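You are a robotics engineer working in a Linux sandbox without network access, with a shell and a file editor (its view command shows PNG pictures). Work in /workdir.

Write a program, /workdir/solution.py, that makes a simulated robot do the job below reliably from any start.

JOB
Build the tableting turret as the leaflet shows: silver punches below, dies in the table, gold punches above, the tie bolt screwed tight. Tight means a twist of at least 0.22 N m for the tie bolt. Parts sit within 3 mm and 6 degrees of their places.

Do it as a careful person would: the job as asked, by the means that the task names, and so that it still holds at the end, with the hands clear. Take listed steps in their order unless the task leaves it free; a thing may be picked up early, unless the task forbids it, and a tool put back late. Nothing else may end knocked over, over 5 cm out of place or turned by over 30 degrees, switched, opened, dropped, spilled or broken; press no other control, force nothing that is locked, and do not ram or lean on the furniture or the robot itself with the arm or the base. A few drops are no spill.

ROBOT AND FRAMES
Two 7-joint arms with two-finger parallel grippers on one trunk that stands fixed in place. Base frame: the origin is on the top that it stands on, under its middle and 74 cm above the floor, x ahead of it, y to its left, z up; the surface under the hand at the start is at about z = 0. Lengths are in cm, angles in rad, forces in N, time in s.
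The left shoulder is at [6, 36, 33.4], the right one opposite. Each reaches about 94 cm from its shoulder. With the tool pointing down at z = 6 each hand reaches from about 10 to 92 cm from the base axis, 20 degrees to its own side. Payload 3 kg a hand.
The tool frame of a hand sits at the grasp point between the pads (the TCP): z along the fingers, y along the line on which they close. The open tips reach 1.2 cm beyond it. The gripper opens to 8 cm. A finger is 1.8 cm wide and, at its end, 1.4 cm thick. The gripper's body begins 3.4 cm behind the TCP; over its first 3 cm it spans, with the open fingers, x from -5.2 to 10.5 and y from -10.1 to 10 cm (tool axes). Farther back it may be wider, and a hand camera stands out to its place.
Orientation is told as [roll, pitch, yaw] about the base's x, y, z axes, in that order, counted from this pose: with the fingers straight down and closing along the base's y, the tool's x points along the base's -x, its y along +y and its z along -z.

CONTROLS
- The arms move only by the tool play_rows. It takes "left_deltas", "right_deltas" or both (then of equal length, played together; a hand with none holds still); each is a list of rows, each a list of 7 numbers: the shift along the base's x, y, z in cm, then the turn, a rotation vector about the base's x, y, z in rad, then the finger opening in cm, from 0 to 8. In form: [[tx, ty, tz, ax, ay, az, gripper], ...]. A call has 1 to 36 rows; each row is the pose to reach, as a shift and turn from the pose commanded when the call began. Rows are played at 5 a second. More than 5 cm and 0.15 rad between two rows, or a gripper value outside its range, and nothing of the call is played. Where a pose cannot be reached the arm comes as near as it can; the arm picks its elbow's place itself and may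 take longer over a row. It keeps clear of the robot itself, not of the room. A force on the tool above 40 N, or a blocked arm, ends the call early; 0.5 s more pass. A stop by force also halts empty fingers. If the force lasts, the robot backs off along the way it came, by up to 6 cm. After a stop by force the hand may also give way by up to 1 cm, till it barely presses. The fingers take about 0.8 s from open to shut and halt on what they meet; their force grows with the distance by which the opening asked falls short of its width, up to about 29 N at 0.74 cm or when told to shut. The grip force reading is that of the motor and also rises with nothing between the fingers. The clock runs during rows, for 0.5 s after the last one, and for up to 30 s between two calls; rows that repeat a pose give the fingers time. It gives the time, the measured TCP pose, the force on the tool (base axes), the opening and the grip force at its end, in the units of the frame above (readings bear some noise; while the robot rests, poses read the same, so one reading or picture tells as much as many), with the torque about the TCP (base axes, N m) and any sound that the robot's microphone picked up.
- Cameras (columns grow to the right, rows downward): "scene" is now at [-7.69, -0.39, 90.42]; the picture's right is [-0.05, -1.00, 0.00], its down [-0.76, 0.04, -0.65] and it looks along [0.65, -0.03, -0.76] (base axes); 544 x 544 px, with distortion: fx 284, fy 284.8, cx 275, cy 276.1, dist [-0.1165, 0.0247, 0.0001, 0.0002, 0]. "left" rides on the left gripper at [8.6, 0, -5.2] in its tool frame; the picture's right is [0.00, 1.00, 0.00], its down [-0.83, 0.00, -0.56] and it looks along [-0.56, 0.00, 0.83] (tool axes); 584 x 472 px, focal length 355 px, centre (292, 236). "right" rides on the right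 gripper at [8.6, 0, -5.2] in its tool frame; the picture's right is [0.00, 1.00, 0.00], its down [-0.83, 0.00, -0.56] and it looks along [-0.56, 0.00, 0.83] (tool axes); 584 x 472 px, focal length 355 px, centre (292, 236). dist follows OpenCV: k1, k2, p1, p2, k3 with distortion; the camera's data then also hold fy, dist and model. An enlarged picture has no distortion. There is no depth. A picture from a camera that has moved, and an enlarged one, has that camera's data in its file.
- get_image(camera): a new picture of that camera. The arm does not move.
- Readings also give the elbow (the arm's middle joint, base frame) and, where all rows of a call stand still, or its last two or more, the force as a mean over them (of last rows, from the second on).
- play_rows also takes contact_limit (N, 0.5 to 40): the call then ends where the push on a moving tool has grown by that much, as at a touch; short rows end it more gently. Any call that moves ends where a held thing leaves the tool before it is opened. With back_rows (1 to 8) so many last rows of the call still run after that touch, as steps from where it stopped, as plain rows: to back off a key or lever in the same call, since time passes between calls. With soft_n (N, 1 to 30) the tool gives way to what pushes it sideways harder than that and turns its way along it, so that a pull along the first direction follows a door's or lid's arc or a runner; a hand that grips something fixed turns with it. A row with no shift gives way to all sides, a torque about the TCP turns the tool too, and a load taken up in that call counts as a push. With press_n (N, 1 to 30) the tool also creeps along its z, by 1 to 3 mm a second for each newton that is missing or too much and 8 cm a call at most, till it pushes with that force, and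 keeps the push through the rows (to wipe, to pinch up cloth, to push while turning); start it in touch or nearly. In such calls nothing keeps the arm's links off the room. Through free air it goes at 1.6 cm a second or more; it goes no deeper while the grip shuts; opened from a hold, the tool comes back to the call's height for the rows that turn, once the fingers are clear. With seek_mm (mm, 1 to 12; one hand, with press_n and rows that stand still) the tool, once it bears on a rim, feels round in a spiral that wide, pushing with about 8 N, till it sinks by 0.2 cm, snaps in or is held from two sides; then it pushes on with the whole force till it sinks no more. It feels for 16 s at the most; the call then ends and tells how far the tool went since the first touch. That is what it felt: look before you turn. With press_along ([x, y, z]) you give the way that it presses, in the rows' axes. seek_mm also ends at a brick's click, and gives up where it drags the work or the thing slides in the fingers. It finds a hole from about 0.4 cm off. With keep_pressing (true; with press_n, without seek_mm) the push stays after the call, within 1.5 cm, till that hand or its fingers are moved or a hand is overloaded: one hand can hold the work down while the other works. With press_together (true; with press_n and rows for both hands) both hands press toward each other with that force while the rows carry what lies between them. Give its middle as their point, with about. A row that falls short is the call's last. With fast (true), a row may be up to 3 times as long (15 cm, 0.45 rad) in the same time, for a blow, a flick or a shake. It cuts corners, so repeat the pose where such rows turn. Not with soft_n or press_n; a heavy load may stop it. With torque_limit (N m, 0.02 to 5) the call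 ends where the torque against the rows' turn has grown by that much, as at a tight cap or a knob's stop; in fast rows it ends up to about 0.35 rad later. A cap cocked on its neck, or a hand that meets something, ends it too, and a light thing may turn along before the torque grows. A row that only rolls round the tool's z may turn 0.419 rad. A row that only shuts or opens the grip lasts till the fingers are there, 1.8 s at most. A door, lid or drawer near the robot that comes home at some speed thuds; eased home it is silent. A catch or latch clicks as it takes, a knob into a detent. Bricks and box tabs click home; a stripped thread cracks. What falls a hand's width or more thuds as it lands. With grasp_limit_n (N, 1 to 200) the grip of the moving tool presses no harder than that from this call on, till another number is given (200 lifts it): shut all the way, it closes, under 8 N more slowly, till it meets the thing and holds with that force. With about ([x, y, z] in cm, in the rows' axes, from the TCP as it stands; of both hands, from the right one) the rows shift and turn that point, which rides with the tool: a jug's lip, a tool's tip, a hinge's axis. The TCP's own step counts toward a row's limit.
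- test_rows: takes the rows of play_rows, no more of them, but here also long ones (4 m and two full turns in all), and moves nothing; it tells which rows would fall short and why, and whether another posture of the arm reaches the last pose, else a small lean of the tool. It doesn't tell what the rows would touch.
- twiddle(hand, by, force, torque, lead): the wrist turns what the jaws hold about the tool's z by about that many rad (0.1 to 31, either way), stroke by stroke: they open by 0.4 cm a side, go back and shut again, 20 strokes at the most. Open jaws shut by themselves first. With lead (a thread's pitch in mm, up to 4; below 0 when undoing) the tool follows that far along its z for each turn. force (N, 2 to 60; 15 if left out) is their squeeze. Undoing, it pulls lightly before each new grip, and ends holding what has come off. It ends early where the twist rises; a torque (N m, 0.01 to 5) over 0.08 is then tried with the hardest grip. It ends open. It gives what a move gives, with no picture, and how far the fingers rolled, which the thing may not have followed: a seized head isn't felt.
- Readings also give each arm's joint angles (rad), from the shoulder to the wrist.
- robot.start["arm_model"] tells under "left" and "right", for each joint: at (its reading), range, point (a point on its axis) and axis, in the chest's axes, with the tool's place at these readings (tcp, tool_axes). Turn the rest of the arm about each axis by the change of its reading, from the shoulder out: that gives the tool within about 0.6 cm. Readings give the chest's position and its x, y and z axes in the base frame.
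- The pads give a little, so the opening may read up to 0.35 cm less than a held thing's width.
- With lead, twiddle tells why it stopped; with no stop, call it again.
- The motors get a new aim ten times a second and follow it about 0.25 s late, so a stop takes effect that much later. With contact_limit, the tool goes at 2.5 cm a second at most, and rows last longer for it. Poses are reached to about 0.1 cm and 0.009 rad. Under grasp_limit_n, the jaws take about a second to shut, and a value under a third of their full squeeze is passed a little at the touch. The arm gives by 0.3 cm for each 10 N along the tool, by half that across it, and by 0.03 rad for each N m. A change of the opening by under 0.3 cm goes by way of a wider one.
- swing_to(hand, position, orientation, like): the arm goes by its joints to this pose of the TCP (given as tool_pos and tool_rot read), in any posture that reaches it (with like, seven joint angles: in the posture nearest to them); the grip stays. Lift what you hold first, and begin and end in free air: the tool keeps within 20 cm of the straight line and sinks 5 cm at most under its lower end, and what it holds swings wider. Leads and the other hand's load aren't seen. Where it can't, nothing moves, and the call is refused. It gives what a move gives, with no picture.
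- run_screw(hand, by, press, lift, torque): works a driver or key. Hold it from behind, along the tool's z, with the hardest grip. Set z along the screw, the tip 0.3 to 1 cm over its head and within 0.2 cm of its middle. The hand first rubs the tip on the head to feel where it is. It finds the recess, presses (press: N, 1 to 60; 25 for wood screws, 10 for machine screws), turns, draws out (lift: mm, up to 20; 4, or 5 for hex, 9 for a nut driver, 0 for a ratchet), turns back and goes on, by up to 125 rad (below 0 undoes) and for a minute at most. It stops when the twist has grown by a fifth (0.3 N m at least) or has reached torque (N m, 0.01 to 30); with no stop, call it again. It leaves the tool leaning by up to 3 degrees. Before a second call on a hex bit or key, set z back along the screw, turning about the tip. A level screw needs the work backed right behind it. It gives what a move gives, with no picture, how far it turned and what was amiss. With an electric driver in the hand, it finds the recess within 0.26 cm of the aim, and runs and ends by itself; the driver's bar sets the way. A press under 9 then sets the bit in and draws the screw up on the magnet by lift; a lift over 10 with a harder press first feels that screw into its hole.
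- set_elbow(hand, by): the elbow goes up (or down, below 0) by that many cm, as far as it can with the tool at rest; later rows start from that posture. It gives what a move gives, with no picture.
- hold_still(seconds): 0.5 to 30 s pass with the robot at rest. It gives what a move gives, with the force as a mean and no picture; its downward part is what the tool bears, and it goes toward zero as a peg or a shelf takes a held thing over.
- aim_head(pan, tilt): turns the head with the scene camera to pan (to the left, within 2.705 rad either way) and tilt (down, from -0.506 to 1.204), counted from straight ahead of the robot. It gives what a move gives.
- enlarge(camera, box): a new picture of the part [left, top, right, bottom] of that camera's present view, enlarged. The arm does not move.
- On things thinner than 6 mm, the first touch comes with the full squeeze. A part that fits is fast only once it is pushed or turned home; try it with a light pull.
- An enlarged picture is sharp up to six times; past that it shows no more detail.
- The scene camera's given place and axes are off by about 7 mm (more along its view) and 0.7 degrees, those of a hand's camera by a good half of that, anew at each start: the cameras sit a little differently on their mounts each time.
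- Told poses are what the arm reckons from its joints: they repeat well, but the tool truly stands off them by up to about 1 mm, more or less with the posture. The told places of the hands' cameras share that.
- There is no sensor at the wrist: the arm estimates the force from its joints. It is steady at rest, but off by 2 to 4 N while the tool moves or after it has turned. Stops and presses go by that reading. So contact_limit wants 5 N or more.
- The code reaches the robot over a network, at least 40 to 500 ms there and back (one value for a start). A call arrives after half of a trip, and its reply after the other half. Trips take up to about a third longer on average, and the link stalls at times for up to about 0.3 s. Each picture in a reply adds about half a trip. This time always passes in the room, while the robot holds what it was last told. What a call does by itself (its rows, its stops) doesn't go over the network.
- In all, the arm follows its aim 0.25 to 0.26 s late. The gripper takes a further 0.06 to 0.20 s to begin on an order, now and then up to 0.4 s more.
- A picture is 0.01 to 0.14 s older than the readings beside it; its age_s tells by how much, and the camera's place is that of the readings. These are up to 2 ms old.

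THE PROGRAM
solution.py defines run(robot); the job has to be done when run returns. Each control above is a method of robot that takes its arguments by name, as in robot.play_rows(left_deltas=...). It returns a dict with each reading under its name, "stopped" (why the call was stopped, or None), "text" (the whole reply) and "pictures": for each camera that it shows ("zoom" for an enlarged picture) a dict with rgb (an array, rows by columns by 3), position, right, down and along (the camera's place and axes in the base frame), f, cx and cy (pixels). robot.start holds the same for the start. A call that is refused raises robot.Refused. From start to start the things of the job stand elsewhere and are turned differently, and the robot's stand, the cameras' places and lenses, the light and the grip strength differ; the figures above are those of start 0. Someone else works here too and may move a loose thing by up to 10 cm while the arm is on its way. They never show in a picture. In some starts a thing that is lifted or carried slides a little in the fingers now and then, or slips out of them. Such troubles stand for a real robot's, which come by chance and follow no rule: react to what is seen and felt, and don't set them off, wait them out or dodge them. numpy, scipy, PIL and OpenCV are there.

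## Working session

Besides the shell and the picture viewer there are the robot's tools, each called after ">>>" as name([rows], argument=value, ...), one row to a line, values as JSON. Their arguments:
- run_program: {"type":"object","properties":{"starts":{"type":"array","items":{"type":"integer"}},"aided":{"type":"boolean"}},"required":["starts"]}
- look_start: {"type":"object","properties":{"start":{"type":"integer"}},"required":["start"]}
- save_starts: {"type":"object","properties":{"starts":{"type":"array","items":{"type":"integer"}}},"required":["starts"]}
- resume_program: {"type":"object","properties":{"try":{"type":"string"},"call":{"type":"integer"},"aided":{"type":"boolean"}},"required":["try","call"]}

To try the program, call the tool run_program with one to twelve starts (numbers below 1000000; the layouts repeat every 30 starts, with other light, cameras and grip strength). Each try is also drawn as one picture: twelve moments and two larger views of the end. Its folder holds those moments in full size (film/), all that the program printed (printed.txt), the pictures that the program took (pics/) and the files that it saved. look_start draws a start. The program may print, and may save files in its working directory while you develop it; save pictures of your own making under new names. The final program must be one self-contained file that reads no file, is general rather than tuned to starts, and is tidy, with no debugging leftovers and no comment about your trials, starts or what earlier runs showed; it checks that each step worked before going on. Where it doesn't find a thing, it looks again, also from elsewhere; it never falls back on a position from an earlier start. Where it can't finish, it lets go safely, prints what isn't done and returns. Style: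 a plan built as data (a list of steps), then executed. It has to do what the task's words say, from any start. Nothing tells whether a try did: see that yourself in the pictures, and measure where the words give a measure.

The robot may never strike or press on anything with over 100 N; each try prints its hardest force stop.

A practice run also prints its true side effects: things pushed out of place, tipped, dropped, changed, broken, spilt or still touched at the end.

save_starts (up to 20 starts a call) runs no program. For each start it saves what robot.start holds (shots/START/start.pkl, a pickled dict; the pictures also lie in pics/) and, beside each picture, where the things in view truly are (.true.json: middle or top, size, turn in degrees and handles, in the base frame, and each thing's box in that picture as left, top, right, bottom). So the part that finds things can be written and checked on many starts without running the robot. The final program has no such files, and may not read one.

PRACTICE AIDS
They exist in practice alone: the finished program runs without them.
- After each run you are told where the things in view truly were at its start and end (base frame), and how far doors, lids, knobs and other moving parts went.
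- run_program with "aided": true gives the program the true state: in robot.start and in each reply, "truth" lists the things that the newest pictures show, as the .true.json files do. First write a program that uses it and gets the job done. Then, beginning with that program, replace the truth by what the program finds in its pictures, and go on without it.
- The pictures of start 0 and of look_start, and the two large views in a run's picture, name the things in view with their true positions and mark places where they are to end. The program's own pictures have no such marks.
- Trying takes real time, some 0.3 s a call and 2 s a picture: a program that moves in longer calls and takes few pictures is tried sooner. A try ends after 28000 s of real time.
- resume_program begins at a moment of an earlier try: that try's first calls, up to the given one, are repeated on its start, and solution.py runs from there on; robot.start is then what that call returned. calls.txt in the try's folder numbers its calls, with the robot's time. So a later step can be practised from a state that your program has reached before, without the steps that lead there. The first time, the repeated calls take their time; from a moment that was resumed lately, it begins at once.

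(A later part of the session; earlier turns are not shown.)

```bash
cd /workdir && cat src/d_vision.py
```

```text
# ---------------------------------------------------------------- seeing

# How far a fit may move a thing: x, y, z and the turns about them.
ON_TABLE = np.array([3, 3, 1e-4, 1e-5, 1e-5, 0.3])
IN_HOLE = np.array([0.02, 0.02, 1, 1e-5, 1e-5, 0.02])
FREE = np.array([1, 1, 1, 0.15, 0.15, 0.15])
MOUNT_ERROR = np.array([0.4, 0.4, 0.4, 0.007, 0.007, 0.007, 0.005])     # shift, turn, focal length
EDGE_STRENGTH = 5.0         # grey levels a pixel, summed over the colours, from which an edge counts


class Lens:
    """A hand camera: its place on the tool as told, and how it truly differs from that."""

    def __init__(self, told, tool):
        self.told_mount = inv(tool) @ camera_pose(told)
        self.f, self.centre = told["f"], np.array([told["cx"], told["cy"]])
        self.size = np.array(told["rgb"].shape[1::-1])
        self.error = np.zeros(7)

    @property
    def offset(self):
        return pose(self.error[:3]) @ turn(self.error[3:6])

    @property
    def mount(self):
        return self.told_mount @ self.offset


def camera_pose(told):
    axes = np.array([told["right"], told["down"], told["along"]]).T
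    return pose(told["position"], Rotation.from_matrix(axes).as_matrix())


class Picture:
    """A hand camera's picture, with its gradients and the part of it that the fingers leave free."""

    def __init__(self, told, lens, opening):
        self.lens, self.told_pose = lens, camera_pose(told)
        self.told_f, self.centre = told["f"], np.array([told["cx"], told["cy"]]) - 0.5
        self.rgb = cv2.GaussianBlur(np.asarray(told["rgb"], np.float32), (0, 0), 0.7)
        self.gx, self.gy = gradients(self.rgb)
        self.free = np.zeros(self.rgb.shape[:2], np.uint8)
        self.free[3:-3, 3:-3] = 1
        tool = self.told_pose @ inv(lens.told_mount)
        pad = [(x, y, z) for x in (-1.05, 1.05) for y in (-0.12, 1.55) for z in (-1.15, 1.35)]
        shank = [(x, y + out, z) for x in (-1.25, 1.25) for y in (0.7, 1.7) for out, z in ((0, -1), (1.3, -3.4))]
        for side in (-1, 1):
            for piece in (pad, shank):
                corners = self.project(apply(tool, (np.array(piece) + opening / 2 * Y) * [1, side, 1]))
                cv2.fillConvexPoly(self.free, cv2.convexHull(corners.astype(np.int32)), 0)

    @property
    def pose(self):
        return self.told_pose @ self.lens.offset

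    @property
    def eye(self):
        return self.pose[:3, 3]

    @property
    def f(self):
        return self.told_f * (1 + self.lens.error[6])

    @property
    def matrix(self):
        return np.array([[self.f, 0, self.centre[0]], [0, self.f, self.centre[1]], [0, 0, 1]]) @ inv(self.pose)[:3]

    def rays(self, pixels):
        return np.c_[(pixels - self.centre) / self.f, np.ones(len(pixels))]

    def project(self, points):
        matrix = self.matrix
        image = points @ matrix[:, :3].T + matrix[:, 3]
        return np.where(image[..., 2:] > 0.5, image[..., :2] / np.maximum(image[..., 2:], 0.5), -1e4)

    def sample(self, image, points):
        pixels = self.project(points).astype(np.float32)
        values = cv2.remap(image, pixels.reshape(len(points), -1, 2), None, cv2.INTER_LINEAR)
        return values.reshape(points.shape[:-1] + image.shape[2:])

    def edge_strength(self, points, ways):
        """How strongly the picture shows edges that run these ways at these points."""
        along = unit(self.project(points + 0.01 * ways) - self.project(points))
        gx, gy = self.sample(self.gx, points), self.sample(self.gy, points)
        across = gx * along[..., 1:] - gy * along[..., :1]
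        return np.sqrt((3 * across ** 2 - 2 * (gx ** 2 + gy ** 2)).sum(-1).clip(0))

    def hue(self, points):
        """The colour that most of these points show."""
        red, green, blue = self.sample(self.rgb, points).T + 8
        if np.mean(blue > 1.55 * red) > 0.55:
            return "blue"
        return "gold" if np.mean((red > 1.45 * blue) & (green > 1.25 * blue)) > 0.3 else "grey"

    def from_above(self, z, corner, cells, grid):
        """Edge directions, as doubled angles, on a grid that lies level at height z."""
        to_world = np.array([[grid, 0, corner[0]], [0, grid, corner[1]], [0, 0, z], [0, 0, 1]])
        warp = self.matrix @ to_world
        flags = cv2.INTER_LINEAR | cv2.WARP_INVERSE_MAP
        blur = 0.45 * grid * self.told_f / max(self.eye[2] - z, 5)
        flat = cv2.warpPerspective(cv2.GaussianBlur(self.rgb, (0, 0), blur), warp, cells, flags=flags)
        seen = cv2.erode(cv2.warpPerspective(self.free, warp, cells, flags=flags), np.ones((3, 3), np.uint8))
        seen &= warp[2, 0] * np.arange(cells[0]) + warp[2, 1] * np.arange(cells[1])[:, None] + warp[2, 2] > 0
        gx, gy = gradients(flat)
        doubled = ((gx + 1j * gy) ** 2).sum(-1)
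        return seen * doubled / ((gx ** 2 + gy ** 2).sum(-1) + (2 * EDGE_STRENGTH) ** 2)


def gradients(rgb):
    return cv2.Scharr(rgb, -1, 1, 0) / 32, cv2.Scharr(rgb, -1, 0, 1) / 32


def visible_edges(picture, thing, others):
    """The thing's edge points that the picture should show, their directions, and their share of all."""
    eye = picture.eye
    points, ways = thing.edges(eye)
    facing = ~thing.hides(points, eye, -0.15)
    keep = facing & (picture.sample(picture.free, points) > 0)
    for other in others:
        if other is not thing and keep.any():
            keep &= ~other.hides(points + 0.4 * unit(eye - points), eye, 0.05)
    return points[keep], ways[keep], keep.sum() / max(facing.sum(), 1)


def agreement(strength):
    return strength ** 3 / (strength ** 3 + EDGE_STRENGTH ** 3)


def support(picture, thing, others=()):
    """How well the picture bears out the thing's edges, and what share of them it can show."""
    points, ways, share = visible_edges(picture, thing, others)
    if len(points) < 8:
        return 0.0, 0.0
    across = unit(np.cross(points - picture.eye, ways))
    near = points[:, None] + np.linspace(-0.06, 0.06, 5)[:, None] * across[:, None]
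    return float(agreement(picture.edge_strength(near, ways[:, None]).max(1)).mean()), share


def scan(thing, poses, pictures, others=()):
    """Moves the thing to that one of these poses which the pictures bear out best."""
    moves, scores = poses @ inv(thing.pose), np.zeros(len(poses))
    for picture in pictures:
        points, ways, share = visible_edges(picture, thing, others)
        if share:
            turned = ways @ moves[:, :3, :3].transpose(0, 2, 1)
            scores += agreement(picture.edge_strength(apply(moves, points), turned)).sum(1)
    if scores.any():
        thing.pose = poses[scores.argmax()]


@dataclass
class Sighting:
    """Edge points of a thing, in its own frame, with the pixels at which a picture shows them."""
    picture: Picture
    thing: Thing
    points: np.ndarray
    ways: np.ndarray
    pixels: np.ndarray
    weights: np.ndarray


def sight(picture, thing, others, reach):
    """Looks across each visible edge of the thing for the edge in the picture. A list of one sighting, or none."""
    points, ways, _ = visible_edges(picture, thing, others)
    if len(points) < 8:
        return []
    pixel = norm(points - picture.eye, axis=1).mean() / picture.told_f
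    reach = max(reach, 1.5 * pixel)
    steps = np.linspace(-reach, reach, int(np.clip(4 * reach / pixel, 9, 80)))
    across = unit(np.cross(points - picture.eye, ways))
    strength = picture.edge_strength(points[:, None] + steps[:, None] * across[:, None], ways[:, None])
    strength = ndimage.gaussian_filter1d(strength, 0.8, axis=1)
    before, here, after = strength[:, :-2], strength[:, 1:-1], strength[:, 2:]
    merit = np.sqrt(here) * (here > before) * (here >= after) * np.exp(-(steps[1:-1] / reach) ** 2)
    best = np.arange(len(points)), merit.argmax(1)
    between = (after[best] - before[best]) / (4 * here[best] - 2 * before[best] - 2 * after[best] + 1e-6)
    offsets = steps[1:-1][best[1]] + between.clip(-1, 1) * (steps[1] - steps[0])
    weights = (merit[best] > 0) * here[best] ** 2 / (here[best] ** 2 + 2 * EDGE_STRENGTH ** 2)
    return [Sighting(picture, thing, apply(inv(thing.pose), points), ways @ thing.pose[:3, :3],
                     picture.project(points + offsets[:, None] * across), weights)]


def adjust(sightings, width, freedom, lenses=()):
    """Moves the sighted things, and corrects the given lenses, so that the edges meet their pixels."""
    things = list(dict.fromkeys(s.thing for s in sightings))
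    first = 6 * len(things)
    spread = np.concatenate([freedom] * len(things) + [MOUNT_ERROR] * len(lenses))
    gone = np.concatenate([np.zeros(first)] + [lens.error for lens in lenses])
    rows, offsets = [], []
    for s in sightings:
        points, camera = apply(s.thing.pose, s.points), s.picture.pose
        across = unit(np.cross(points - s.picture.eye, s.ways @ s.thing.pose[:3, :3].T))
        seen, way = apply(inv(camera), points), across @ camera[:3, :3]
        offsets.append((way * s.picture.rays(s.pixels)).sum(1) * seen[:, 2])
        row, k = np.zeros((len(points), len(gone))), 6 * things.index(s.thing)
        row[:, k:k + 6] = np.c_[across, np.cross(points - s.thing.middle, across)]
        if s.picture.lens in lenses:
            k = first + 7 * lenses.index(s.picture.lens)
            row[:, k:k + 7] = np.c_[-way, np.cross(way, seen), (way * seen)[:, :2].sum(1)]
        rows.append(row)
    rows, offsets, weights = np.vstack(rows), np.concatenate(offsets), np.concatenate([s.weights for s in sightings])
    step = np.zeros(len(gone))
    for scale in (1.0, 0.6, 0.4, 0.4):
        trust = weights / (1 + ((offsets - rows @ step) / (scale * width)) ** 2) / 0.15 ** 2
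        step = np.linalg.solve((rows.T * trust) @ rows + np.diag(spread ** -2),
                               rows.T @ (trust * offsets) - gone / spread ** 2)
    for thing, move in zip(things, step[:first].reshape(-1, 6)):
        thing.pose = pose(thing.middle + move[:3]) @ turn(move[3:]) @ pose(-thing.middle) @ thing.pose
    for lens, change in zip(lenses, step[first:].reshape(-1, 7)):
        lens.error = lens.error + change


def fit(thing, pictures, others=(), reach=0.5, freedom=ON_TABLE):
    """Moves the thing onto its edges in the pictures, and notes and returns how well they bear it out."""
    for width in np.geomspace(reach, 0.1, 5):
        sightings = [s for picture in pictures for s in sight(picture, thing, others, width)]
        if sightings:
            adjust(sightings, width, freedom)
    scores, shares = np.array([support(picture, thing, others) for picture in pictures]).T
    thing.support = scores @ shares / max(shares.sum(), 1e-6) * min(1, 2 * shares.max())
    return thing.support


def fit_nearby(thing, pictures, others, reach):
    """A twin of the thing, fitted to the pictures within this reach of it."""
    twin, others = replace(thing), [other for other in others if other is not thing]
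    step = reach / np.ceil(reach / 0.15)
    moves = shifts(X, -reach, reach, step)[:, None] @ shifts(Y, -reach, reach, step)
    scan(twin, moves.reshape(-1, 4, 4) @ twin.pose, pictures, others)
    fit(twin, pictures, others, 0.25)
    return twin


def fit_lengthwise(rod, pictures, others, freedom=ON_TABLE):
    """Settles what the sides of a rod leave open: where along them it lies, and which way round."""
    side = unit(np.cross(rod.pose[:3, 2], Z + 1e-3 * X))
    half_turns = [Z, side] if freedom[3] > 0.01 else [Z]
    twins = [replace(rod, pose=pose(rod.middle) @ turn(np.pi * axis) @ pose(-rod.middle) @ rod.pose)
             for axis in [0 * Z] + half_turns]
    for twin in twins:
        scan(twin, twin.pose @ shifts(Z, -4, 4, 0.1), pictures, others)
        fit(twin, pictures, others, 0.25, freedom)
    best = max(twins, key=lambda twin: twin.support)
    rod.pose, rod.support = best.pose, best.support


def candidates(kind, rest, picture, area, count):
    """Poses at which the main edges of a thing that rests so match the picture best."""
    model = Thing(kind, rest)
    points, ways = model.edges(1e3 * Z + 1e-3 * X)
    keep = ~model.hides(points, 1e3 * Z, -0.15) & (np.abs(ways[:, 2]) < 0.8)
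    if model.upright:
        keep &= np.abs(points[:, 2] - rest[2, 3] - kind.face) < 0.1
    z, period = points[keep, 2].mean(), kind.period if model.upright else 2 * np.pi
    spots, marks = points[keep] @ [1, 1j, 0], -(unit(ways[keep, :2]) @ [1, 1j]) ** 2
    if kind is LEAFLET:         # its foot is a line that ends, unlike a seam in the bench
        spots, marks = np.r_[spots, spots / 3 + 22 * np.sign(spots.real)], np.r_[marks, -marks / 2]
    corner, cells = area[0], tuple(cv2.getOptimalDFTSize(int(n)) for n in (area[1] - area[0]) / kind.grid)
    spectrum = fft.fft2(picture.from_above(z, corner, cells, kind.grid).astype(np.complex64))
    best, angles = np.zeros(spectrum.shape, np.float32), np.zeros(spectrum.shape, np.float32)
    for angle in np.arange(0, period + 1e-3, 2.2 * kind.grid / np.abs(spots).max()):
        cell = np.round(spots * np.exp(1j * angle) / kind.grid)
        kernel = np.zeros_like(spectrum)
        np.add.at(kernel, (cell.imag.astype(int), cell.real.astype(int)), marks * np.exp(2j * angle) / keep.sum())
        score = fft.ifft2(spectrum * fft.fft2(kernel).conj()).real
        angles[score > best] = angle
        best = np.maximum(best, score)
    peaks = np.argwhere((best == ndimage.maximum_filter(best, 11)) & (best > 0.12))
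    peaks = sorted(peaks, key=lambda peak: -best[tuple(peak)])[:count]
    return [pose((*(corner + peak[::-1] * kind.grid), 0)) @ turn(angles[tuple(peak)] * Z) @ rest for peak in peaks]


def skin(picture, thing, others):
    """Points on the thing that tell its colour."""
    points = visible_edges(picture, thing, others)[0]
    local = apply(inv(thing.pose), points)
    return apply(thing.pose, np.r_[local * [0.85, 0.85, 1], local * [0.45, 0.45, 1]])


def search(kind, rest, picture, area, others=(), count=8):
    """Things of this kind that the picture may show within the area."""
    found = []
    poses = candidates(kind, rest, picture, area, count)
    if kind in (LEAFLET, UPPER_RACK):
        poses += [T @ turn(np.pi * Z) for T in poses]
    for T in poses:
        thing = Thing(kind, T)
        if fit(thing, [picture], others, 3 * kind.grid * (2 if kind is LEAFLET else 1)) > 0.3:
            if kind in RODS and not thing.upright:
                fit_lengthwise(thing, [picture], others)
            if thing.support > 0.3 and picture.hue(skin(picture, thing, others)) in kind.hue:
                found.append(thing)
    return found
```

```bash
cd /workdir && cat src/e_motion.py src/f_grasp.py
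```

```text
# ---------------------------------------------------------------- moving

HAND_MARGIN, ARM_MARGIN, SWING_MARGIN, OTHER_ARM_MARGIN = 0.3, 0.6, 3.0, 4.5
SWIVELS = (0.0, 0.3, -0.35, 0.6, -0.7, 0.85, 1.1)
JOINT_WEIGHTS = np.array([3, 3, 2, 2, 1, 1, 0.5])


def gaps(centres, radii, things):
    """The room round each ball, to the bench and to these things, as far as it matters."""
    radii = np.broadcast_to(radii, centres.shape[:-1])
    room = np.minimum(centres[..., 2] - radii, SWING_MARGIN)
    for thing in things:
        near = norm(centres - thing.middle, axis=-1) - radii < thing.kind.size + SWING_MARGIN
        if near.any():
            room[near] = np.minimum(room[near], thing.distance(centres[near]) - radii[near])
    return room


def hand_balls(opening, load=None, hold=None):
    """Balls in the tool frame for the hand, and for a thing of the kind load that it holds so."""
    balls = [finger_balls(opening), HAND_BALLS + [0, 0, 0, HAND_MARGIN]]
    if load:
        balls.append(np.c_[apply(inv(hold.tool), load.balls[:, :3]), load.balls[:, 3]])
    return np.vstack(balls)


def hand_room(tools, balls, things):
    return gaps(apply(tools, balls[:, :3]), balls[:, 3], things).min(-1)


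class Arm:
    """One arm with its hand and camera."""

    def __init__(self, name, robot, things):
        self.name, self.robot, self.things = name, robot, things
        self.kinematics = Kinematics(robot.start["arm_model"][name], robot.start["chest position"])
        self.side = self.kinematics.side
        self.other = None
        self.held, self.hold = None, None       # the thing in the hand, and how it is held
        self.read(robot.start)
        self.aim, self.opening = self.tool, 8.0
        self.lens = Lens(robot.start["pictures"][name], self.tool)
        self.parking = self.kinematics.solve([pose((40, 52 * self.side, 45)) @ DOWN])[0][0]

    def read(self, reply):
        position, angles, self.q, self.force, self.width = (
            np.array(reply[f"{self.name}_{key}"], float)
            for key in ("tool_pos", "tool_rot", "joint angles", "contact_force", "width"))
        self.tool = pose(position, Rotation.from_euler("xyz", angles).as_matrix()) @ DOWN
        if self.held:
            self.held.pose = self.tool @ inv(self.hold.tool)

    def call(self, control, **arguments):
        try:
            reply = getattr(self.robot, control)(**arguments)
        except self.robot.Refused as refusal:
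            raise Trouble(f"the {self.name} arm refused: {refusal}") from None
        self.read(reply)
        self.other.read(reply)
        if self.held and not self.gripping:
            raise Trouble(f"the {self.held.kind.name} slipped out of the {self.name} hand")
        return reply

    @property
    def gripping(self):
        return self.width > min(self.hold.width - 0.5, 0.7 * self.hold.width)

    @property
    def parked(self):
        return norm((self.tool - self.kinematics.tool(self.parking[None])[0])[:3, 3]) < 1

    # -- where there is room

    def obstacles(self, *but):
        return [thing for thing in self.things if thing is not self.held and thing not in but]

    def balls(self):
        return hand_balls(max(self.opening, self.width), self.held and self.held.kind, self.hold)

    def arm_room(self, q, things, other_q):
        """The room round the links in these postures: to the things, the other arm and the arm itself."""
        hand = apply(self.kinematics.tool(q), [(0, 0, 0), (0, 7, -7), (0, -7, -7), (7, 0, -7), (-3, 0, -13)])
        centres = np.concatenate([self.kinematics.balls(q), hand], axis=1)
        radii = np.r_[ARM_BALLS[:, 4], np.full(hand.shape[1], 5.0)]
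        room = gaps(centres[:, OUTER:len(ARM_BALLS)], ARM_BALLS[OUTER:, 4] + ARM_MARGIN, things).min(1)
        other = np.r_[self.other.kinematics.balls(other_q[None])[0, 1::2],
                      apply(self.other.kinematics.tool(other_q[None])[0], [(0, 6, -5), (0, -6, -5)])]
        apart = norm(centres[:, OUTER:, None] - other, axis=-1).min(2) - radii[OUTER:] - 6 - OTHER_ARM_MARGIN
        folded = norm(hand[:, :, None] - centres[:, None, :OUTER + 1], axis=-1).min(2) - 13.5
        return np.minimum(room, np.minimum(apart.min(1), folded.min(1)))

    def rate(self, paths, things):
        """For runs of tool poses (runs x poses x 4 x 4): what each costs the arm, and its postures."""
        count, length = paths.shape[:2]
        costs, postures = np.full(count, np.inf), np.zeros((count, length, 7))
        wrists = paths[..., :3, 3] - 21 * paths[..., :3, 2] - self.kinematics.shoulder
        for swivel in SWIVELS:
            runs = np.flatnonzero((costs > abs(swivel)) & (norm(wrists, axis=-1).max(1) < 81))
            if not len(runs):
                break
            q = np.zeros((len(runs), 0, 7))
            for k in range(length):
                step, ok = self.kinematics.solve(paths[runs, k], swivel, q[:, -1] if k else None)
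                if k:
                    ok &= np.abs(step - q[:, -1]).max(1, initial=0) < 0.9
                runs, q = runs[ok], np.concatenate([q, step[:, None]], axis=1)[ok]
            room = self.arm_room(q.reshape(-1, 7), things, self.other.parking).reshape(-1, length).min(1)
            cost = np.where(room > 0, abs(swivel) + self.kinematics.strain(q).max(1) + tightness(room, 3), np.inf)
            better = cost < costs[runs]
            costs[runs[better]], postures[runs[better]] = cost[better], q[better]
        return costs, postures

    def rate_poses(self, tools):
        """What it costs to bring the empty hand to each of these poses, and the postures."""
        free = hand_room(tools, hand_balls(8), self.things) > 1.5
        costs, postures = np.full(len(tools), np.inf), np.zeros((len(tools), 1, 7))
        costs[free], postures[free] = self.rate(tools[free, None], self.things)
        return costs + self.effort(postures[:, 0]), postures[:, 0]

    def effort(self, postures):
        return 0.08 * norm((postures - self.q) * JOINT_WEIGHTS, axis=-1) + (0 if self.other.parked else 0.3)

    # -- going places

    def room(self, q):
        things = self.obstacles()
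        return np.minimum(hand_room(self.kinematics.tool(q), self.balls(), things),
                          self.arm_room(q, things, self.other.q))

    def swing_is_free(self, start, end, slope):
        """Whether the way between two postures is free, with a margin that grows from both its ends."""
        q = np.linspace(start, end, int(6 + 25 * np.abs(end - start).max()))
        tools = self.kinematics.tool(q)
        ups = tools[:, 2, :3]
        if self.held and norm(ups - unit(np.linspace(ups[0], ups[-1], len(q))), axis=1).max() > 0.4:
            return False
        room = self.room(q)
        gone = np.r_[0, np.cumsum(norm(np.diff(tools[:, :3, 3], axis=0), axis=1))]
        needed = np.minimum(min(room[0], 0) + slope * gone, min(room[-1], 0) + slope * (gone[-1] - gone))
        inside = np.abs(tools[:, 1, 3]).max() < BENCH[1, 1] + (0 if self.held else 12)
        return inside and bool((room >= np.minimum(needed, 8 * slope) - 1e-6).all())

    def vias(self, goal):
        """Free postures above and beside the direct way to the goal posture."""
        shares = np.array([0, 0.25, 0.5, 0.75, 1])[:, None]
        postures = self.q + shares * (goal - self.q)
        tools, found = self.kinematics.tool(postures), []
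        for q, tool, up in zip(postures, tools, unit((1 - shares) * tools[0, 2, :3] + shares * tools[-1, 2, :3])):
            level = pose(tool[:3, 3], (turn(np.cross(tool[:3, :3] @ up, Z)) @ tool)[:3, :3])
            outward = unit((tool[:3, 3] - self.kinematics.shoulder) * [1, 1, 0])
            vias = [pose(rise * Z + out * (0.4 * rise + 3) * outward) @ level
                    for rise in (3, 8, 14, 23, 35) for out in (-1, 0, 1)]
            found.append(self.kinematics.solve(vias, self.kinematics.swivel(q), q))
        found.append(self.kinematics.solve([pose((x, y * self.side, 48)) @ DOWN for x in (35, 58) for y in (5, 36)]))
        vias = np.vstack([q[ok] for q, ok in found])
        return vias[self.room(vias) > 1]

    def route(self, goal):
        """Postures that lead to the goal posture through free air, or None."""
        nodes = np.vstack([self.q, goal, self.vias(goal)])
        for slope in (0.3, 0.12, 0.02):
            lengths = norm((nodes[:, None] - nodes) * JOINT_WEIGHTS, axis=-1) + 0.5
            free = set()
            while True:
                before = csgraph.dijkstra(lengths, indices=0, return_predecessors=True)[1]
                if before[1] < 0:
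                    break
                way = [1]
                while way[0]:
                    way.insert(0, before[way[0]])
                for a, b in set(zip(way, way[1:])) - free:
                    if not self.swing_is_free(nodes[a], nodes[b], slope):
                        lengths[a, b] = lengths[b, a] = np.inf
                        break
                    free.add((a, b))
                else:
                    return nodes[way[1:]]
        return None

    def swing(self, goal):
        """Goes by the joints to a posture, in as many pieces as keep the tool near its straight way."""
        way = self.kinematics.tool(np.linspace(self.q, goal, 9))
        bow = way[:, :3, 3] - np.linspace(way[0, :3, 3], way[-1, :3, 3], 9)
        if norm(bow, axis=1).max() > 14 or bow[:, 2].min() < -3 or np.abs(goal - self.q).max() > 2.6:
            self.swing((self.q + goal) / 2)
            return self.swing(goal)
        reply = self.call("swing_to", hand=self.name, position=way[-1, :3, 3].tolist(),
                          orientation=roll_pitch_yaw(way[-1] @ DOWN), like=goal.tolist())
        self.arrive(way[-1], reply)
        if reply["stopped"]:
            raise Trouble(f"the {self.name} arm was stopped on its way: {reply['stopped']}")

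    def travel(self, goal):
        if np.abs(goal - self.q).max() < 0.005:
            return
        if goal is not self.parking:
            self.other.park()
        way = self.route(goal)
        if way is None:
            raise Trouble(f"there is no free way for the {self.name} arm")
        for posture in way:
            self.swing(posture)

    def park(self):
        if not self.parked:
            self.travel(self.parking)

    def arrive(self, goal, reply):
        """Notes the pose from which the next rows count, and tells whether the goal was reached."""
        reached = not reply["stopped"] and norm((goal - self.tool)[:3, 3]) < 0.4
        self.aim = goal if reached else self.tool
        return reached

    def line(self, goal, speed=10.0, **options):
        """Moves the tool straight to a pose at so many cm a second, and tells whether it got there."""
        move = np.r_[(goal - self.aim)[:3, 3], rotvec(goal @ inv(self.aim))]
        count = int(np.clip(np.ceil(max(5 * norm(move[:3]) / speed, 10 * norm(move[3:]))), 1, 36))
        rows = [[*(move * k / count).tolist(), self.opening] for k in range(1, count + 1)]
        return self.arrive(goal, self.call("play_rows", **{f"{self.name}_deltas": rows}, **options))

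    def stay(self, count, **options):
        return self.call("play_rows", **{f"{self.name}_deltas": [[0.0] * 6 + [self.opening]] * count}, **options)

    def fingers(self, opening):
        self.opening = float(np.clip(opening, 0, 8))
        self.stay(2)

    def picture(self):
        return Picture(self.robot.get_image(camera=self.name)["pictures"][self.name], self.lens, self.width)


def tightness(room, weight):
    return weight * np.exp(-1.5 * np.maximum(room, 0))


# ---------------------------------------------------------------- choosing a grasp

SPINS = np.array([turn(angle * Z) for angle in around(24)])
STAND_OFF = 7.0             # from this far back the hand's camera has the grasp point in its middle
HOVER = 3.0                 # a held part waits this far above its hole
PLAY = 1.4                  # the fingers open this much wider than what they close on


@dataclass(eq=False)
class Hold:
    """A way to hold a part."""
    tool: np.ndarray            # the tool's pose in the part's frame
    width: float
    cost: float = 0.0
    short: float = 0.0          # held so, the part has to be let go this far above its seat
    wide: float = 0.0           # the widest section that the fingers pass on their way
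    hanging: bool = False       # bears the part only while that hangs straight down

    @property
    def opening(self):
        return max(self.width, self.wide) + PLAY


def holds(floor, width, degrees, cost=0.0, **more):
    """Holds across a round section, the fingers above the height floor, at these tilts of the tool."""
    return [Hold(pose((floor + 1.2 * np.cos(t) + 0.9 * abs(np.sin(t))) * Z) @ turn(t * Y) @ DOWN,
                 width, cost + 1.3 * abs(t), **more) for t in np.radians(degrees)]


def side_holds(height, width, past, degrees, cost=0.0, **more):
    """Holds from the side at this height, the fingers reaching so far past the part's axis."""
    return [Hold(pose((1.2 * np.sin(t) + np.sign(t) * (0.9 * abs(np.cos(t)) - past), 0, height)) @ turn(t * Y) @ DOWN,
                 width, cost + 0.5 * abs(np.cos(t)), **more) for t in np.radians(degrees)]


TILTS = (0, 15, 30, 45, -15, -30)
ACROSS = (60, 75, 90, 105, 120, -60, -75, -90, -105, -120)
HOLDS = {
    BASE: holds(9.6, 3.0, TILTS),
    TABLE: holds(4.3, 3.0, TILTS + (55,)) + side_holds(6.5, 3.0, 0.7, (30, 37, 45, 55), 2.0),
    GUIDE: holds(2.4, 3.0, TILTS + (55,)) + side_holds(4.0, 3.0, 0.7, (30, 37, 45, 55), 2.0),
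    DIE: holds(1.2, 3.0, TILTS, short=1.2) + holds(0.3, 3.0, TILTS + (52,))
    + side_holds(1.7, 3.0, 1.2, (45, 55), 1.0) + side_holds(2.0, 3.0, 0.7, (30, 37, 45, 55), 2.0),
    LOWER: holds(11.1, 1.1, TILTS, hanging=True) + side_holds(8.6, 1.9, 0.7, (45, 60, 75, 90, -45, -60), 1.5),
    UPPER: holds(10.1, 1.9, (0,), wide=2.5, hanging=True) + holds(11.8, 2.5, TILTS, 0.3, hanging=True)
    + side_holds(10.3, 1.9, 0.7, (60, 75, 90, -60, -75), 1.5, wide=2.5, short=2.0),
    BOLT: holds(11.7, 3.5, TILTS) + side_holds(12.8, 3.5, 1.35, (45, -45) + ACROSS)
    + side_holds(9.6, 0.8, 1.1, (75, 90, 105, 120, -75, -90, -105, -120), 1.0, short=3.0),
}
GRIPS = {LOWER: ((0.4, 2.5), (2.2, 1.9), (4.5, 1.9), (7, 1.9), (9.4, 1.9), (12.4, 1.1)),       # height, width
         UPPER: ((0.9, 1.1), (3.8, 1.9), (6.3, 1.9), (8.8, 1.9), (11, 1.9), (12.9, 2.5)),
         BOLT: ((1.2, 0.8), (2.6, 0.8), (4.5, 0.8), (7, 0.8), (9.6, 0.8), (12.6, 3.5), (13.3, 3.5))}
DRAG_HOLDS = {kind: [hold for height, width in grips for hold in side_holds(
    height, width, 0.25 + 0.15 * width, ACROSS + (45, 135, -45, -135), 0.1 * abs(height - 8))]
    for kind, grips in GRIPS.items()}
DRAG_HOLDS[BASE] = HOLDS[BASE]


def rate_holds(arm, choices, places, lift, things):
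    """What it costs to take or leave a part at a place, for each hold and each spin about the part's axis.

    The postures are those before the grasp, at it and with the part lifted.
    """
    tools = np.array([place @ SPINS @ hold.tool for hold, place in zip(choices, places)])
    paths = np.stack([tools @ pose(-back * Z) for back in (STAND_OFF, 4, 2, 0)]
                     + [pose(up * Z) @ tools for up in (lift / 2, lift)], axis=2)
    near = [thing for thing in things if thing.distance(tools[:, 0, :3, 3]).min() < 30 + lift]
    room = np.zeros(tools.shape[:2])
    for hold, path, row in zip(choices, paths, room):
        balls = hand_balls(hold.opening)
        row[:] = hand_room(path[:, 3], balls, [])
        for stops in ([3], slice(None)):
            if (row > 0).any():
                row[row > 0] = hand_room(path[row > 0][:, stops], balls, near).min(1)
    costs, postures = np.full(room.shape, np.inf), np.zeros(room.shape + (3, 7))
    costs[room > 0], postures[room > 0] = arm.rate(paths[room > 0][:, (0, 3, 5)], things)
    return costs + tightness(room, 0.6), postures


def lift_of(thing):
    return thing.place.depth + 1.5 if thing.host else HOVER


def rate_taking(arm, thing, things):
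    choices = HOLDS[thing.kind]
    costs, postures = rate_holds(arm, choices, [thing.pose] * len(choices), lift_of(thing), things)
    return costs + [[np.inf if hold.hanging and not thing.upright else hold.cost] for hold in choices], postures


def possible(ratings):
    return any(np.isfinite(costs).any() for costs, _ in ratings.values())


def rate_leaving(arm, choices, place, things):
    shorts = [min(hold.short, place.depth) for hold in choices]
    places = [pose(short * Z) @ place.pose for short in shorts]
    return rate_holds(arm, choices, places, place.depth + HOVER - min(shorts), things)


@dataclass
class Grasp:
    cost: float
    arm: Arm
    hold: Hold
    posture: np.ndarray


def cheapest_grasp(choices, ratings):
    """The best of the holds and spins that were rated for each arm, or None if there is none."""
    grasps = []
    for arm, (costs, postures) in ratings.items():
        costs = costs + arm.effort(postures[:, :, 0])
        index, spin = np.unravel_index(costs.argmin(), costs.shape)
        hold = replace(choices[index], tool=SPINS[spin] @ choices[index].tool)
        grasps.append(Grasp(costs[index, spin], arm, hold, postures[index, spin, 0]))
    return min((grasp for grasp in grasps if np.isfinite(grasp.cost)), key=lambda grasp: grasp.cost, default=None)


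def carrying_grasp(kind, takings, leavings, keyed):
    """The cheapest grasp with which one arm can take a part and leave it; a keyed part fits by quarter turns."""
    misfit = np.where(keyed * (np.subtract.outer(*[np.arange(len(SPINS))] * 2) % (len(SPINS) // 4)), np.inf, 0)
    ratings = {}
    for arm, (take, before) in takings.items():
        leave, after = leavings[arm]
        carry = 0.12 * norm((before[:, :, None, 2] - after[:, None, :, 2]) * JOINT_WEIGHTS, axis=-1)
        ratings[arm] = take + (carry + misfit + leave[:, None]).min(2), before
    return cheapest_grasp(HOLDS[kind], ratings)
```

```bash
cd /workdir && cat src/g_scene.py
```

```text
# ---------------------------------------------------------------- keeping track of the things

VIEWS = np.array([turn(azimuth * Z) @ turn(tilt * Y) @ turn(roll * Z) @ DOWN for tilt in (0, 0.3, 0.55, 0.8)
                  for azimuth in around(8 if tilt else 1) for roll in around(8)])
SWEEP = [np.array([x, y, 0]) for x, y in ((0, 24), (0, 0), (0, -24), (14, -36), (14, 36), (-14, 14), (-14, -14))]
STOCK = {LOWER_RACK: (LOWER, LOWER_SLOTS), UPPER_RACK: (UPPER, UPPER_SLOTS)}


def slots(rack):
    return [Place(pose((x, 0, SLOT_FLOOR)), rack, rack.kind.face - SLOT_FLOOR) for x in STOCK[rack.kind][1]]


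def area_round(point, reach):
    return np.clip([point[:2] - reach, point[:2] + reach], *BENCH)


def distinct(things):
    """The things in the order of their support, without those that stand where a surer one does."""
    kept = []
    for thing in sorted(things, key=lambda thing: -thing.support):
        if all(norm(thing.middle - other.middle) > 2.5 for other in kept):
            kept.append(thing)
    return kept


def clearance(thing, others):
    """The room between a part and the other things; below zero if they overlap."""
    centres = apply(thing.pose, thing.kind.balls[:, :3])
    return min((other.distance(centres) - thing.kind.balls[:, 3]).min() for other in others if other is not thing)


class Scene:
    """What stands on the bench, and the looking that keeps this up to date."""

    def __init__(self, robot):
        self.things = [Thing(POLE, pose())]
        self.arms = [Arm(name, robot, self.things) for name in ("left", "right")]
        for arm, other in zip(self.arms, self.arms[::-1]):
            arm.other = other
            self.things.append(Thing(PEDESTAL, pose(arm.kinematics.shoulder * [1, 1, 0])))
        self.lost = []              # things that are not where they were
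        self.zone = BENCH           # the part of the bench that belongs to this job

    def all(self, *kinds):
        return [thing for thing in self.things if thing.kind in kinds]

    def solid(self, *but):
        return [thing for thing in self.things if thing.kind not in (UNSEEN, BEHIND_LEAFLET) and thing not in but]

    def look(self, point, distance, earlier=()):
        """A picture of a point from this distance, and from elsewhere than the earlier pictures."""
        cameras, ways = pose(point) @ VIEWS @ pose(-distance * Z), -VIEWS[:, :3, 2]
        bias = 2.5 * np.arccos(ways[:, 2].clip(0, 1))
        for picture in earlier:
            bias += 4 * np.exp(-(norm(ways - unit(picture.eye - point), axis=1) / 0.3) ** 2)
        for thing in self.solid():
            bias += 3 * thing.hides(cameras[:, :3, 3], point + Z, 0.3)
        options = []
        for arm in self.arms:
            costs, postures = arm.rate_poses(cameras @ inv(arm.lens.mount))
            options.append((np.min(costs + bias), arm, postures[np.argmin(costs + bias)]))
        cost, arm, posture = min(options, key=lambda option: option[0])
        if np.isinf(cost):
            raise Trouble("no camera can be brought to look there")
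        arm.travel(posture)
        return arm.picture()

    # -- the first look round

    def survey(self):
        """Finds the racks and the leaflet, calibrates the cameras on the racks, and finds the loose parts."""
        unseen = Thing(UNSEEN, pose(28 * Z))
        self.things[:] = self.all(POLE, PEDESTAL) + [unseen]
        for arm in self.arms:
            arm.lens.error = np.zeros(7)
            arm.line(pose(max(44 - arm.tool[2, 3], 0) * Z) @ arm.aim, 20)
        views = (self.look(BENCH.mean(0) @ [X, Y] + offset, 55) for offset in SWEEP)
        overview = [next(views) for _ in range(3)]
        for kind, (punch, _) in STOCK.items():
            rack, = self.discover(kind, 1, BENCH, overview, views, self.judge_rack)
            self.things += [Thing(punch, slot.pose, slot) for slot in slots(rack)]
        middle = np.mean([rack.pose[:3, 3] for rack in self.all(*STOCK)], axis=0)
        leaflet, = self.discover(LEAFLET, 1, area_round(middle, 22), overview, views,
                                 lambda guess, _: self.judge_apart(guess, overview))
        self.things.append(Thing(BEHIND_LEAFLET, leaflet.pose))
        unseen.pose = pose(15 * Z)

        middle -= 16 * leaflet.pose[:3, 1]
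        self.zone, close_ups = area_round(middle, np.array([36, 60])), []
        views = (self.look(middle - offset, 46) for offset in SWEEP)
        for arm in self.arms[::-1]:
            overview.append(next(views))
            close_ups += self.circle_rack(arm)
        overview.append(next(views))
        self.calibrate(overview + close_ups, 2.0)
        fit(leaflet, overview, self.solid(), 1.5)
        for kind, count in ((BASE, 1), (TABLE, 1), (GUIDE, 1), (TRAY, 0), (DIE, 4), (BOLT, 1)):
            self.discover(kind, count, self.zone, overview, views,
                          lambda guess, picture: self.judge_part(guess, picture, overview + close_ups))
        self.calibrate(overview + close_ups, 0.45)
        self.things.remove(unseen)

    def discover(self, kind, count, area, overview, views, judge):
        """Adds the things of a kind that the overview shows, taking more views until there are so many."""
        others, guesses, searched = self.solid(), [], 0
        while True:
            for picture in overview[searched:]:
                for rest in [lying(kind), pose()] if kind is BOLT else [pose()]:
                    guesses += [(guess, picture) for guess in search(kind, rest, picture, area, others, 5 + 2 * count)]
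            for guess, picture in guesses:
                guess.support = judge(guess, picture)
            found, searched = [], len(overview)
            DEBUG(kind.name, [(t.middle.round(1).tolist(), round(np.degrees(heading(t.pose))), round(float(t.support), 2)) for t in distinct([g for g, _ in guesses])[:count + 2]])
            for guess in distinct([guess for guess, _ in guesses]):
                if guess.support > 0.6 and (not kind.stack or clearance(guess, others) > -1):
                    found.append(guess)
            if len(found) >= count:
                self.things += found[:max(count, 1)]
                return found[:count]
            overview += [view for view in [next(views, None)] if view]
            if len(overview) == searched:
                raise Trouble(f"{count - len(found)} {kind.name} could not be found")

    def judge_rack(self, rack, picture):
        punches = [Thing(STOCK[rack.kind][0], slot.pose) for slot in slots(rack)]
        stock = np.mean([fit(punch, [picture], [rack] + punches, 0.3) for punch in punches])
        return (0.7 * fit(rack, [picture], self.solid() + punches, 0.3) + 0.3 * stock) ** 2

    def judge_apart(self, thing, pictures):
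        """How well the pictures bear a thing out if each of them may have it in a slightly different place."""
        twins = [fit_nearby(thing, [picture], self.solid(), 1.2) for picture in pictures]
        shares = [visible_edges(picture, thing, self.solid())[2] + 1e-6 for picture in pictures]
        return np.average([twin.support for twin in twins], weights=shares)

    def judge_part(self, part, picture, pictures):
        if part.kind is BOLT and part.upright:
            top = pose(apply(part.pose, [BOLT.height * Z])[0])
            tips = [turn(lean * np.array([np.cos(a), np.sin(a), 0])) for lean in np.arange(0, 0.25, 0.015)
                    for a in around(60)]
            scan(part, top @ tips @ pose(-BOLT.height * Z), pictures, self.solid())
            return fit(part, pictures, self.solid(), 0.3, FREE)
        if part.kind is DIE and any(tray.distance(part.pose[None, :3, 3] + 0.1 * Z) < 0 for tray in self.all(TRAY)):
            ray = picture.eye - part.middle
            part.pose = pose(TRAY_FLOOR * ray / ray[2]) @ part.pose
        return fit(part, pictures, self.solid(), 0.4)

    def circle_rack(self, arm):
        """Pictures of a rack from several sides and heights."""
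        rounds = []
        for rack in self.all(*STOCK):
            way = rack.middle - arm.kinematics.shoulder
            rounds.append(arm.rate_poses(np.array([
                pose(rack.pose[:3, 3] + z * Z) @ turn((np.arctan2(way[1], way[0]) + arm.side * angle) * Z) @ DOWN
                for angle, z in ((1.6, 24), (0, 24), (-1.6, 24), (-3.1, 24), (-3.1, 38))])))
        costs, postures = min(rounds, key=lambda option: option[0].clip(0, 3).sum())
        pictures = []
        for posture in postures[np.isfinite(costs)]:
            arm.travel(posture)
            pictures.append(arm.picture())
        return pictures

    def calibrate(self, pictures, reach):
        """Corrects the cameras' mounts and the things' places until all pictures agree."""
        sightings, others = [], self.solid()
        for picture in pictures:
            for thing in self.all(*STOCK, *PLATES, UPPER, LOWER):
                if visible_edges(picture, thing, others)[2] > 0.4 and (reach < 1 or thing.kind is not LOWER):
                    twin = fit_nearby(thing, [picture], others, reach)
                    if twin.support > 0.7:
                        sightings += [replace(s, thing=thing) for s in sight(picture, twin, self.solid(thing), 0.1)]
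        if len(sightings) < 8:
            raise Trouble("the cameras could not be calibrated")
        for width in (3, 1, 0.3, 0.2):
            adjust(sightings, width, ON_TABLE, [arm.lens for arm in self.arms])
        DEBUG("calibrated", len(sightings), [(a.lens.error * [1, 1, 1, 100, 100, 100, 100]).round(2).tolist() for a in self.arms])

    # -- checking and finding again

    def group(self, thing):
        return [other for other in self.things if (other.host or other) is (thing.host or thing)]

    def shift(self, thing, new_pose):
        """Moves a thing together with what it is joined to."""
        move = new_pose @ inv(thing.pose)
        for other in self.group(thing):
            other.pose = move @ other.pose

    def confirm(self, thing, picture):
        """Refines the place of a part that is about to be taken."""
        twin = fit_nearby(thing, [picture], self.solid(), 0.45)
        DEBUG("   seen", r2(twin.support), "moved", r2(twin.middle - thing.middle), SPY.true(twin))
        if twin.support < 0.5:
            self.lose(thing)
            raise Trouble(f"the {thing.kind.name} is not where it was")
        if thing.upright and not thing.kind.period:
            twin.pose = pose(twin.middle - thing.middle) @ thing.pose
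        thing.pose = twin.pose

    def confirm_host(self, host, picture):
        """Refines the place of the turret or a rack, if the picture shows enough of it."""
        share = visible_edges(picture, host, self.solid())[2]
        twin = fit_nearby(host, [picture], self.solid(), 0.3)
        DEBUG("   host", r2(share), r2(twin.support), "moved", r2(twin.middle - host.middle), SPY.true(twin))
        if twin.support > 0.5:
            self.shift(host, twin.pose)
        elif share > 0.5:
            self.lose(host)
            raise Trouble(f"the {host.kind.name} is not where it was")

    def confirm_rest(self, thing, place, picture):
        """Checks that a part that was let go rests at its place, from elsewhere too if the picture leaves doubt."""
        pictures, others = [picture], self.solid(thing)
        for _ in range(2):
            twin = replace(thing)
            if place.host:
                scan(twin, shifts(Z, -0.6, min(place.depth, 5) + 0.5, 0.05) @ twin.pose, pictures, others)
                fit(twin, pictures, others, 0.2, IN_HOLE)
            else:
                twin = fit_nearby(twin, pictures, others, 0.9)
            DEBUG("   rest", r2(twin.support), "moved", r2(twin.middle - thing.middle), SPY.true(thing))
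            if twin.support > 0.55 and abs((twin.middle - thing.middle)[2]) < 0.3:
                thing.pose, thing.place = (thing.pose, place) if place.host else (twin.pose, None)
                return
            pictures.append(self.look(thing.middle, 26, pictures))
        self.lose(thing)
        raise Trouble(f"the {thing.kind.name} did not come to rest at its place")

    def lose(self, thing):
        if thing not in self.lost:
            self.lost.append(thing)

    def find_lost(self):
        while self.lost:
            self.find(self.lost[0])
            del self.lost[0]

    def find(self, thing):
        raise SystemExit("lost " + thing.kind.name)
```

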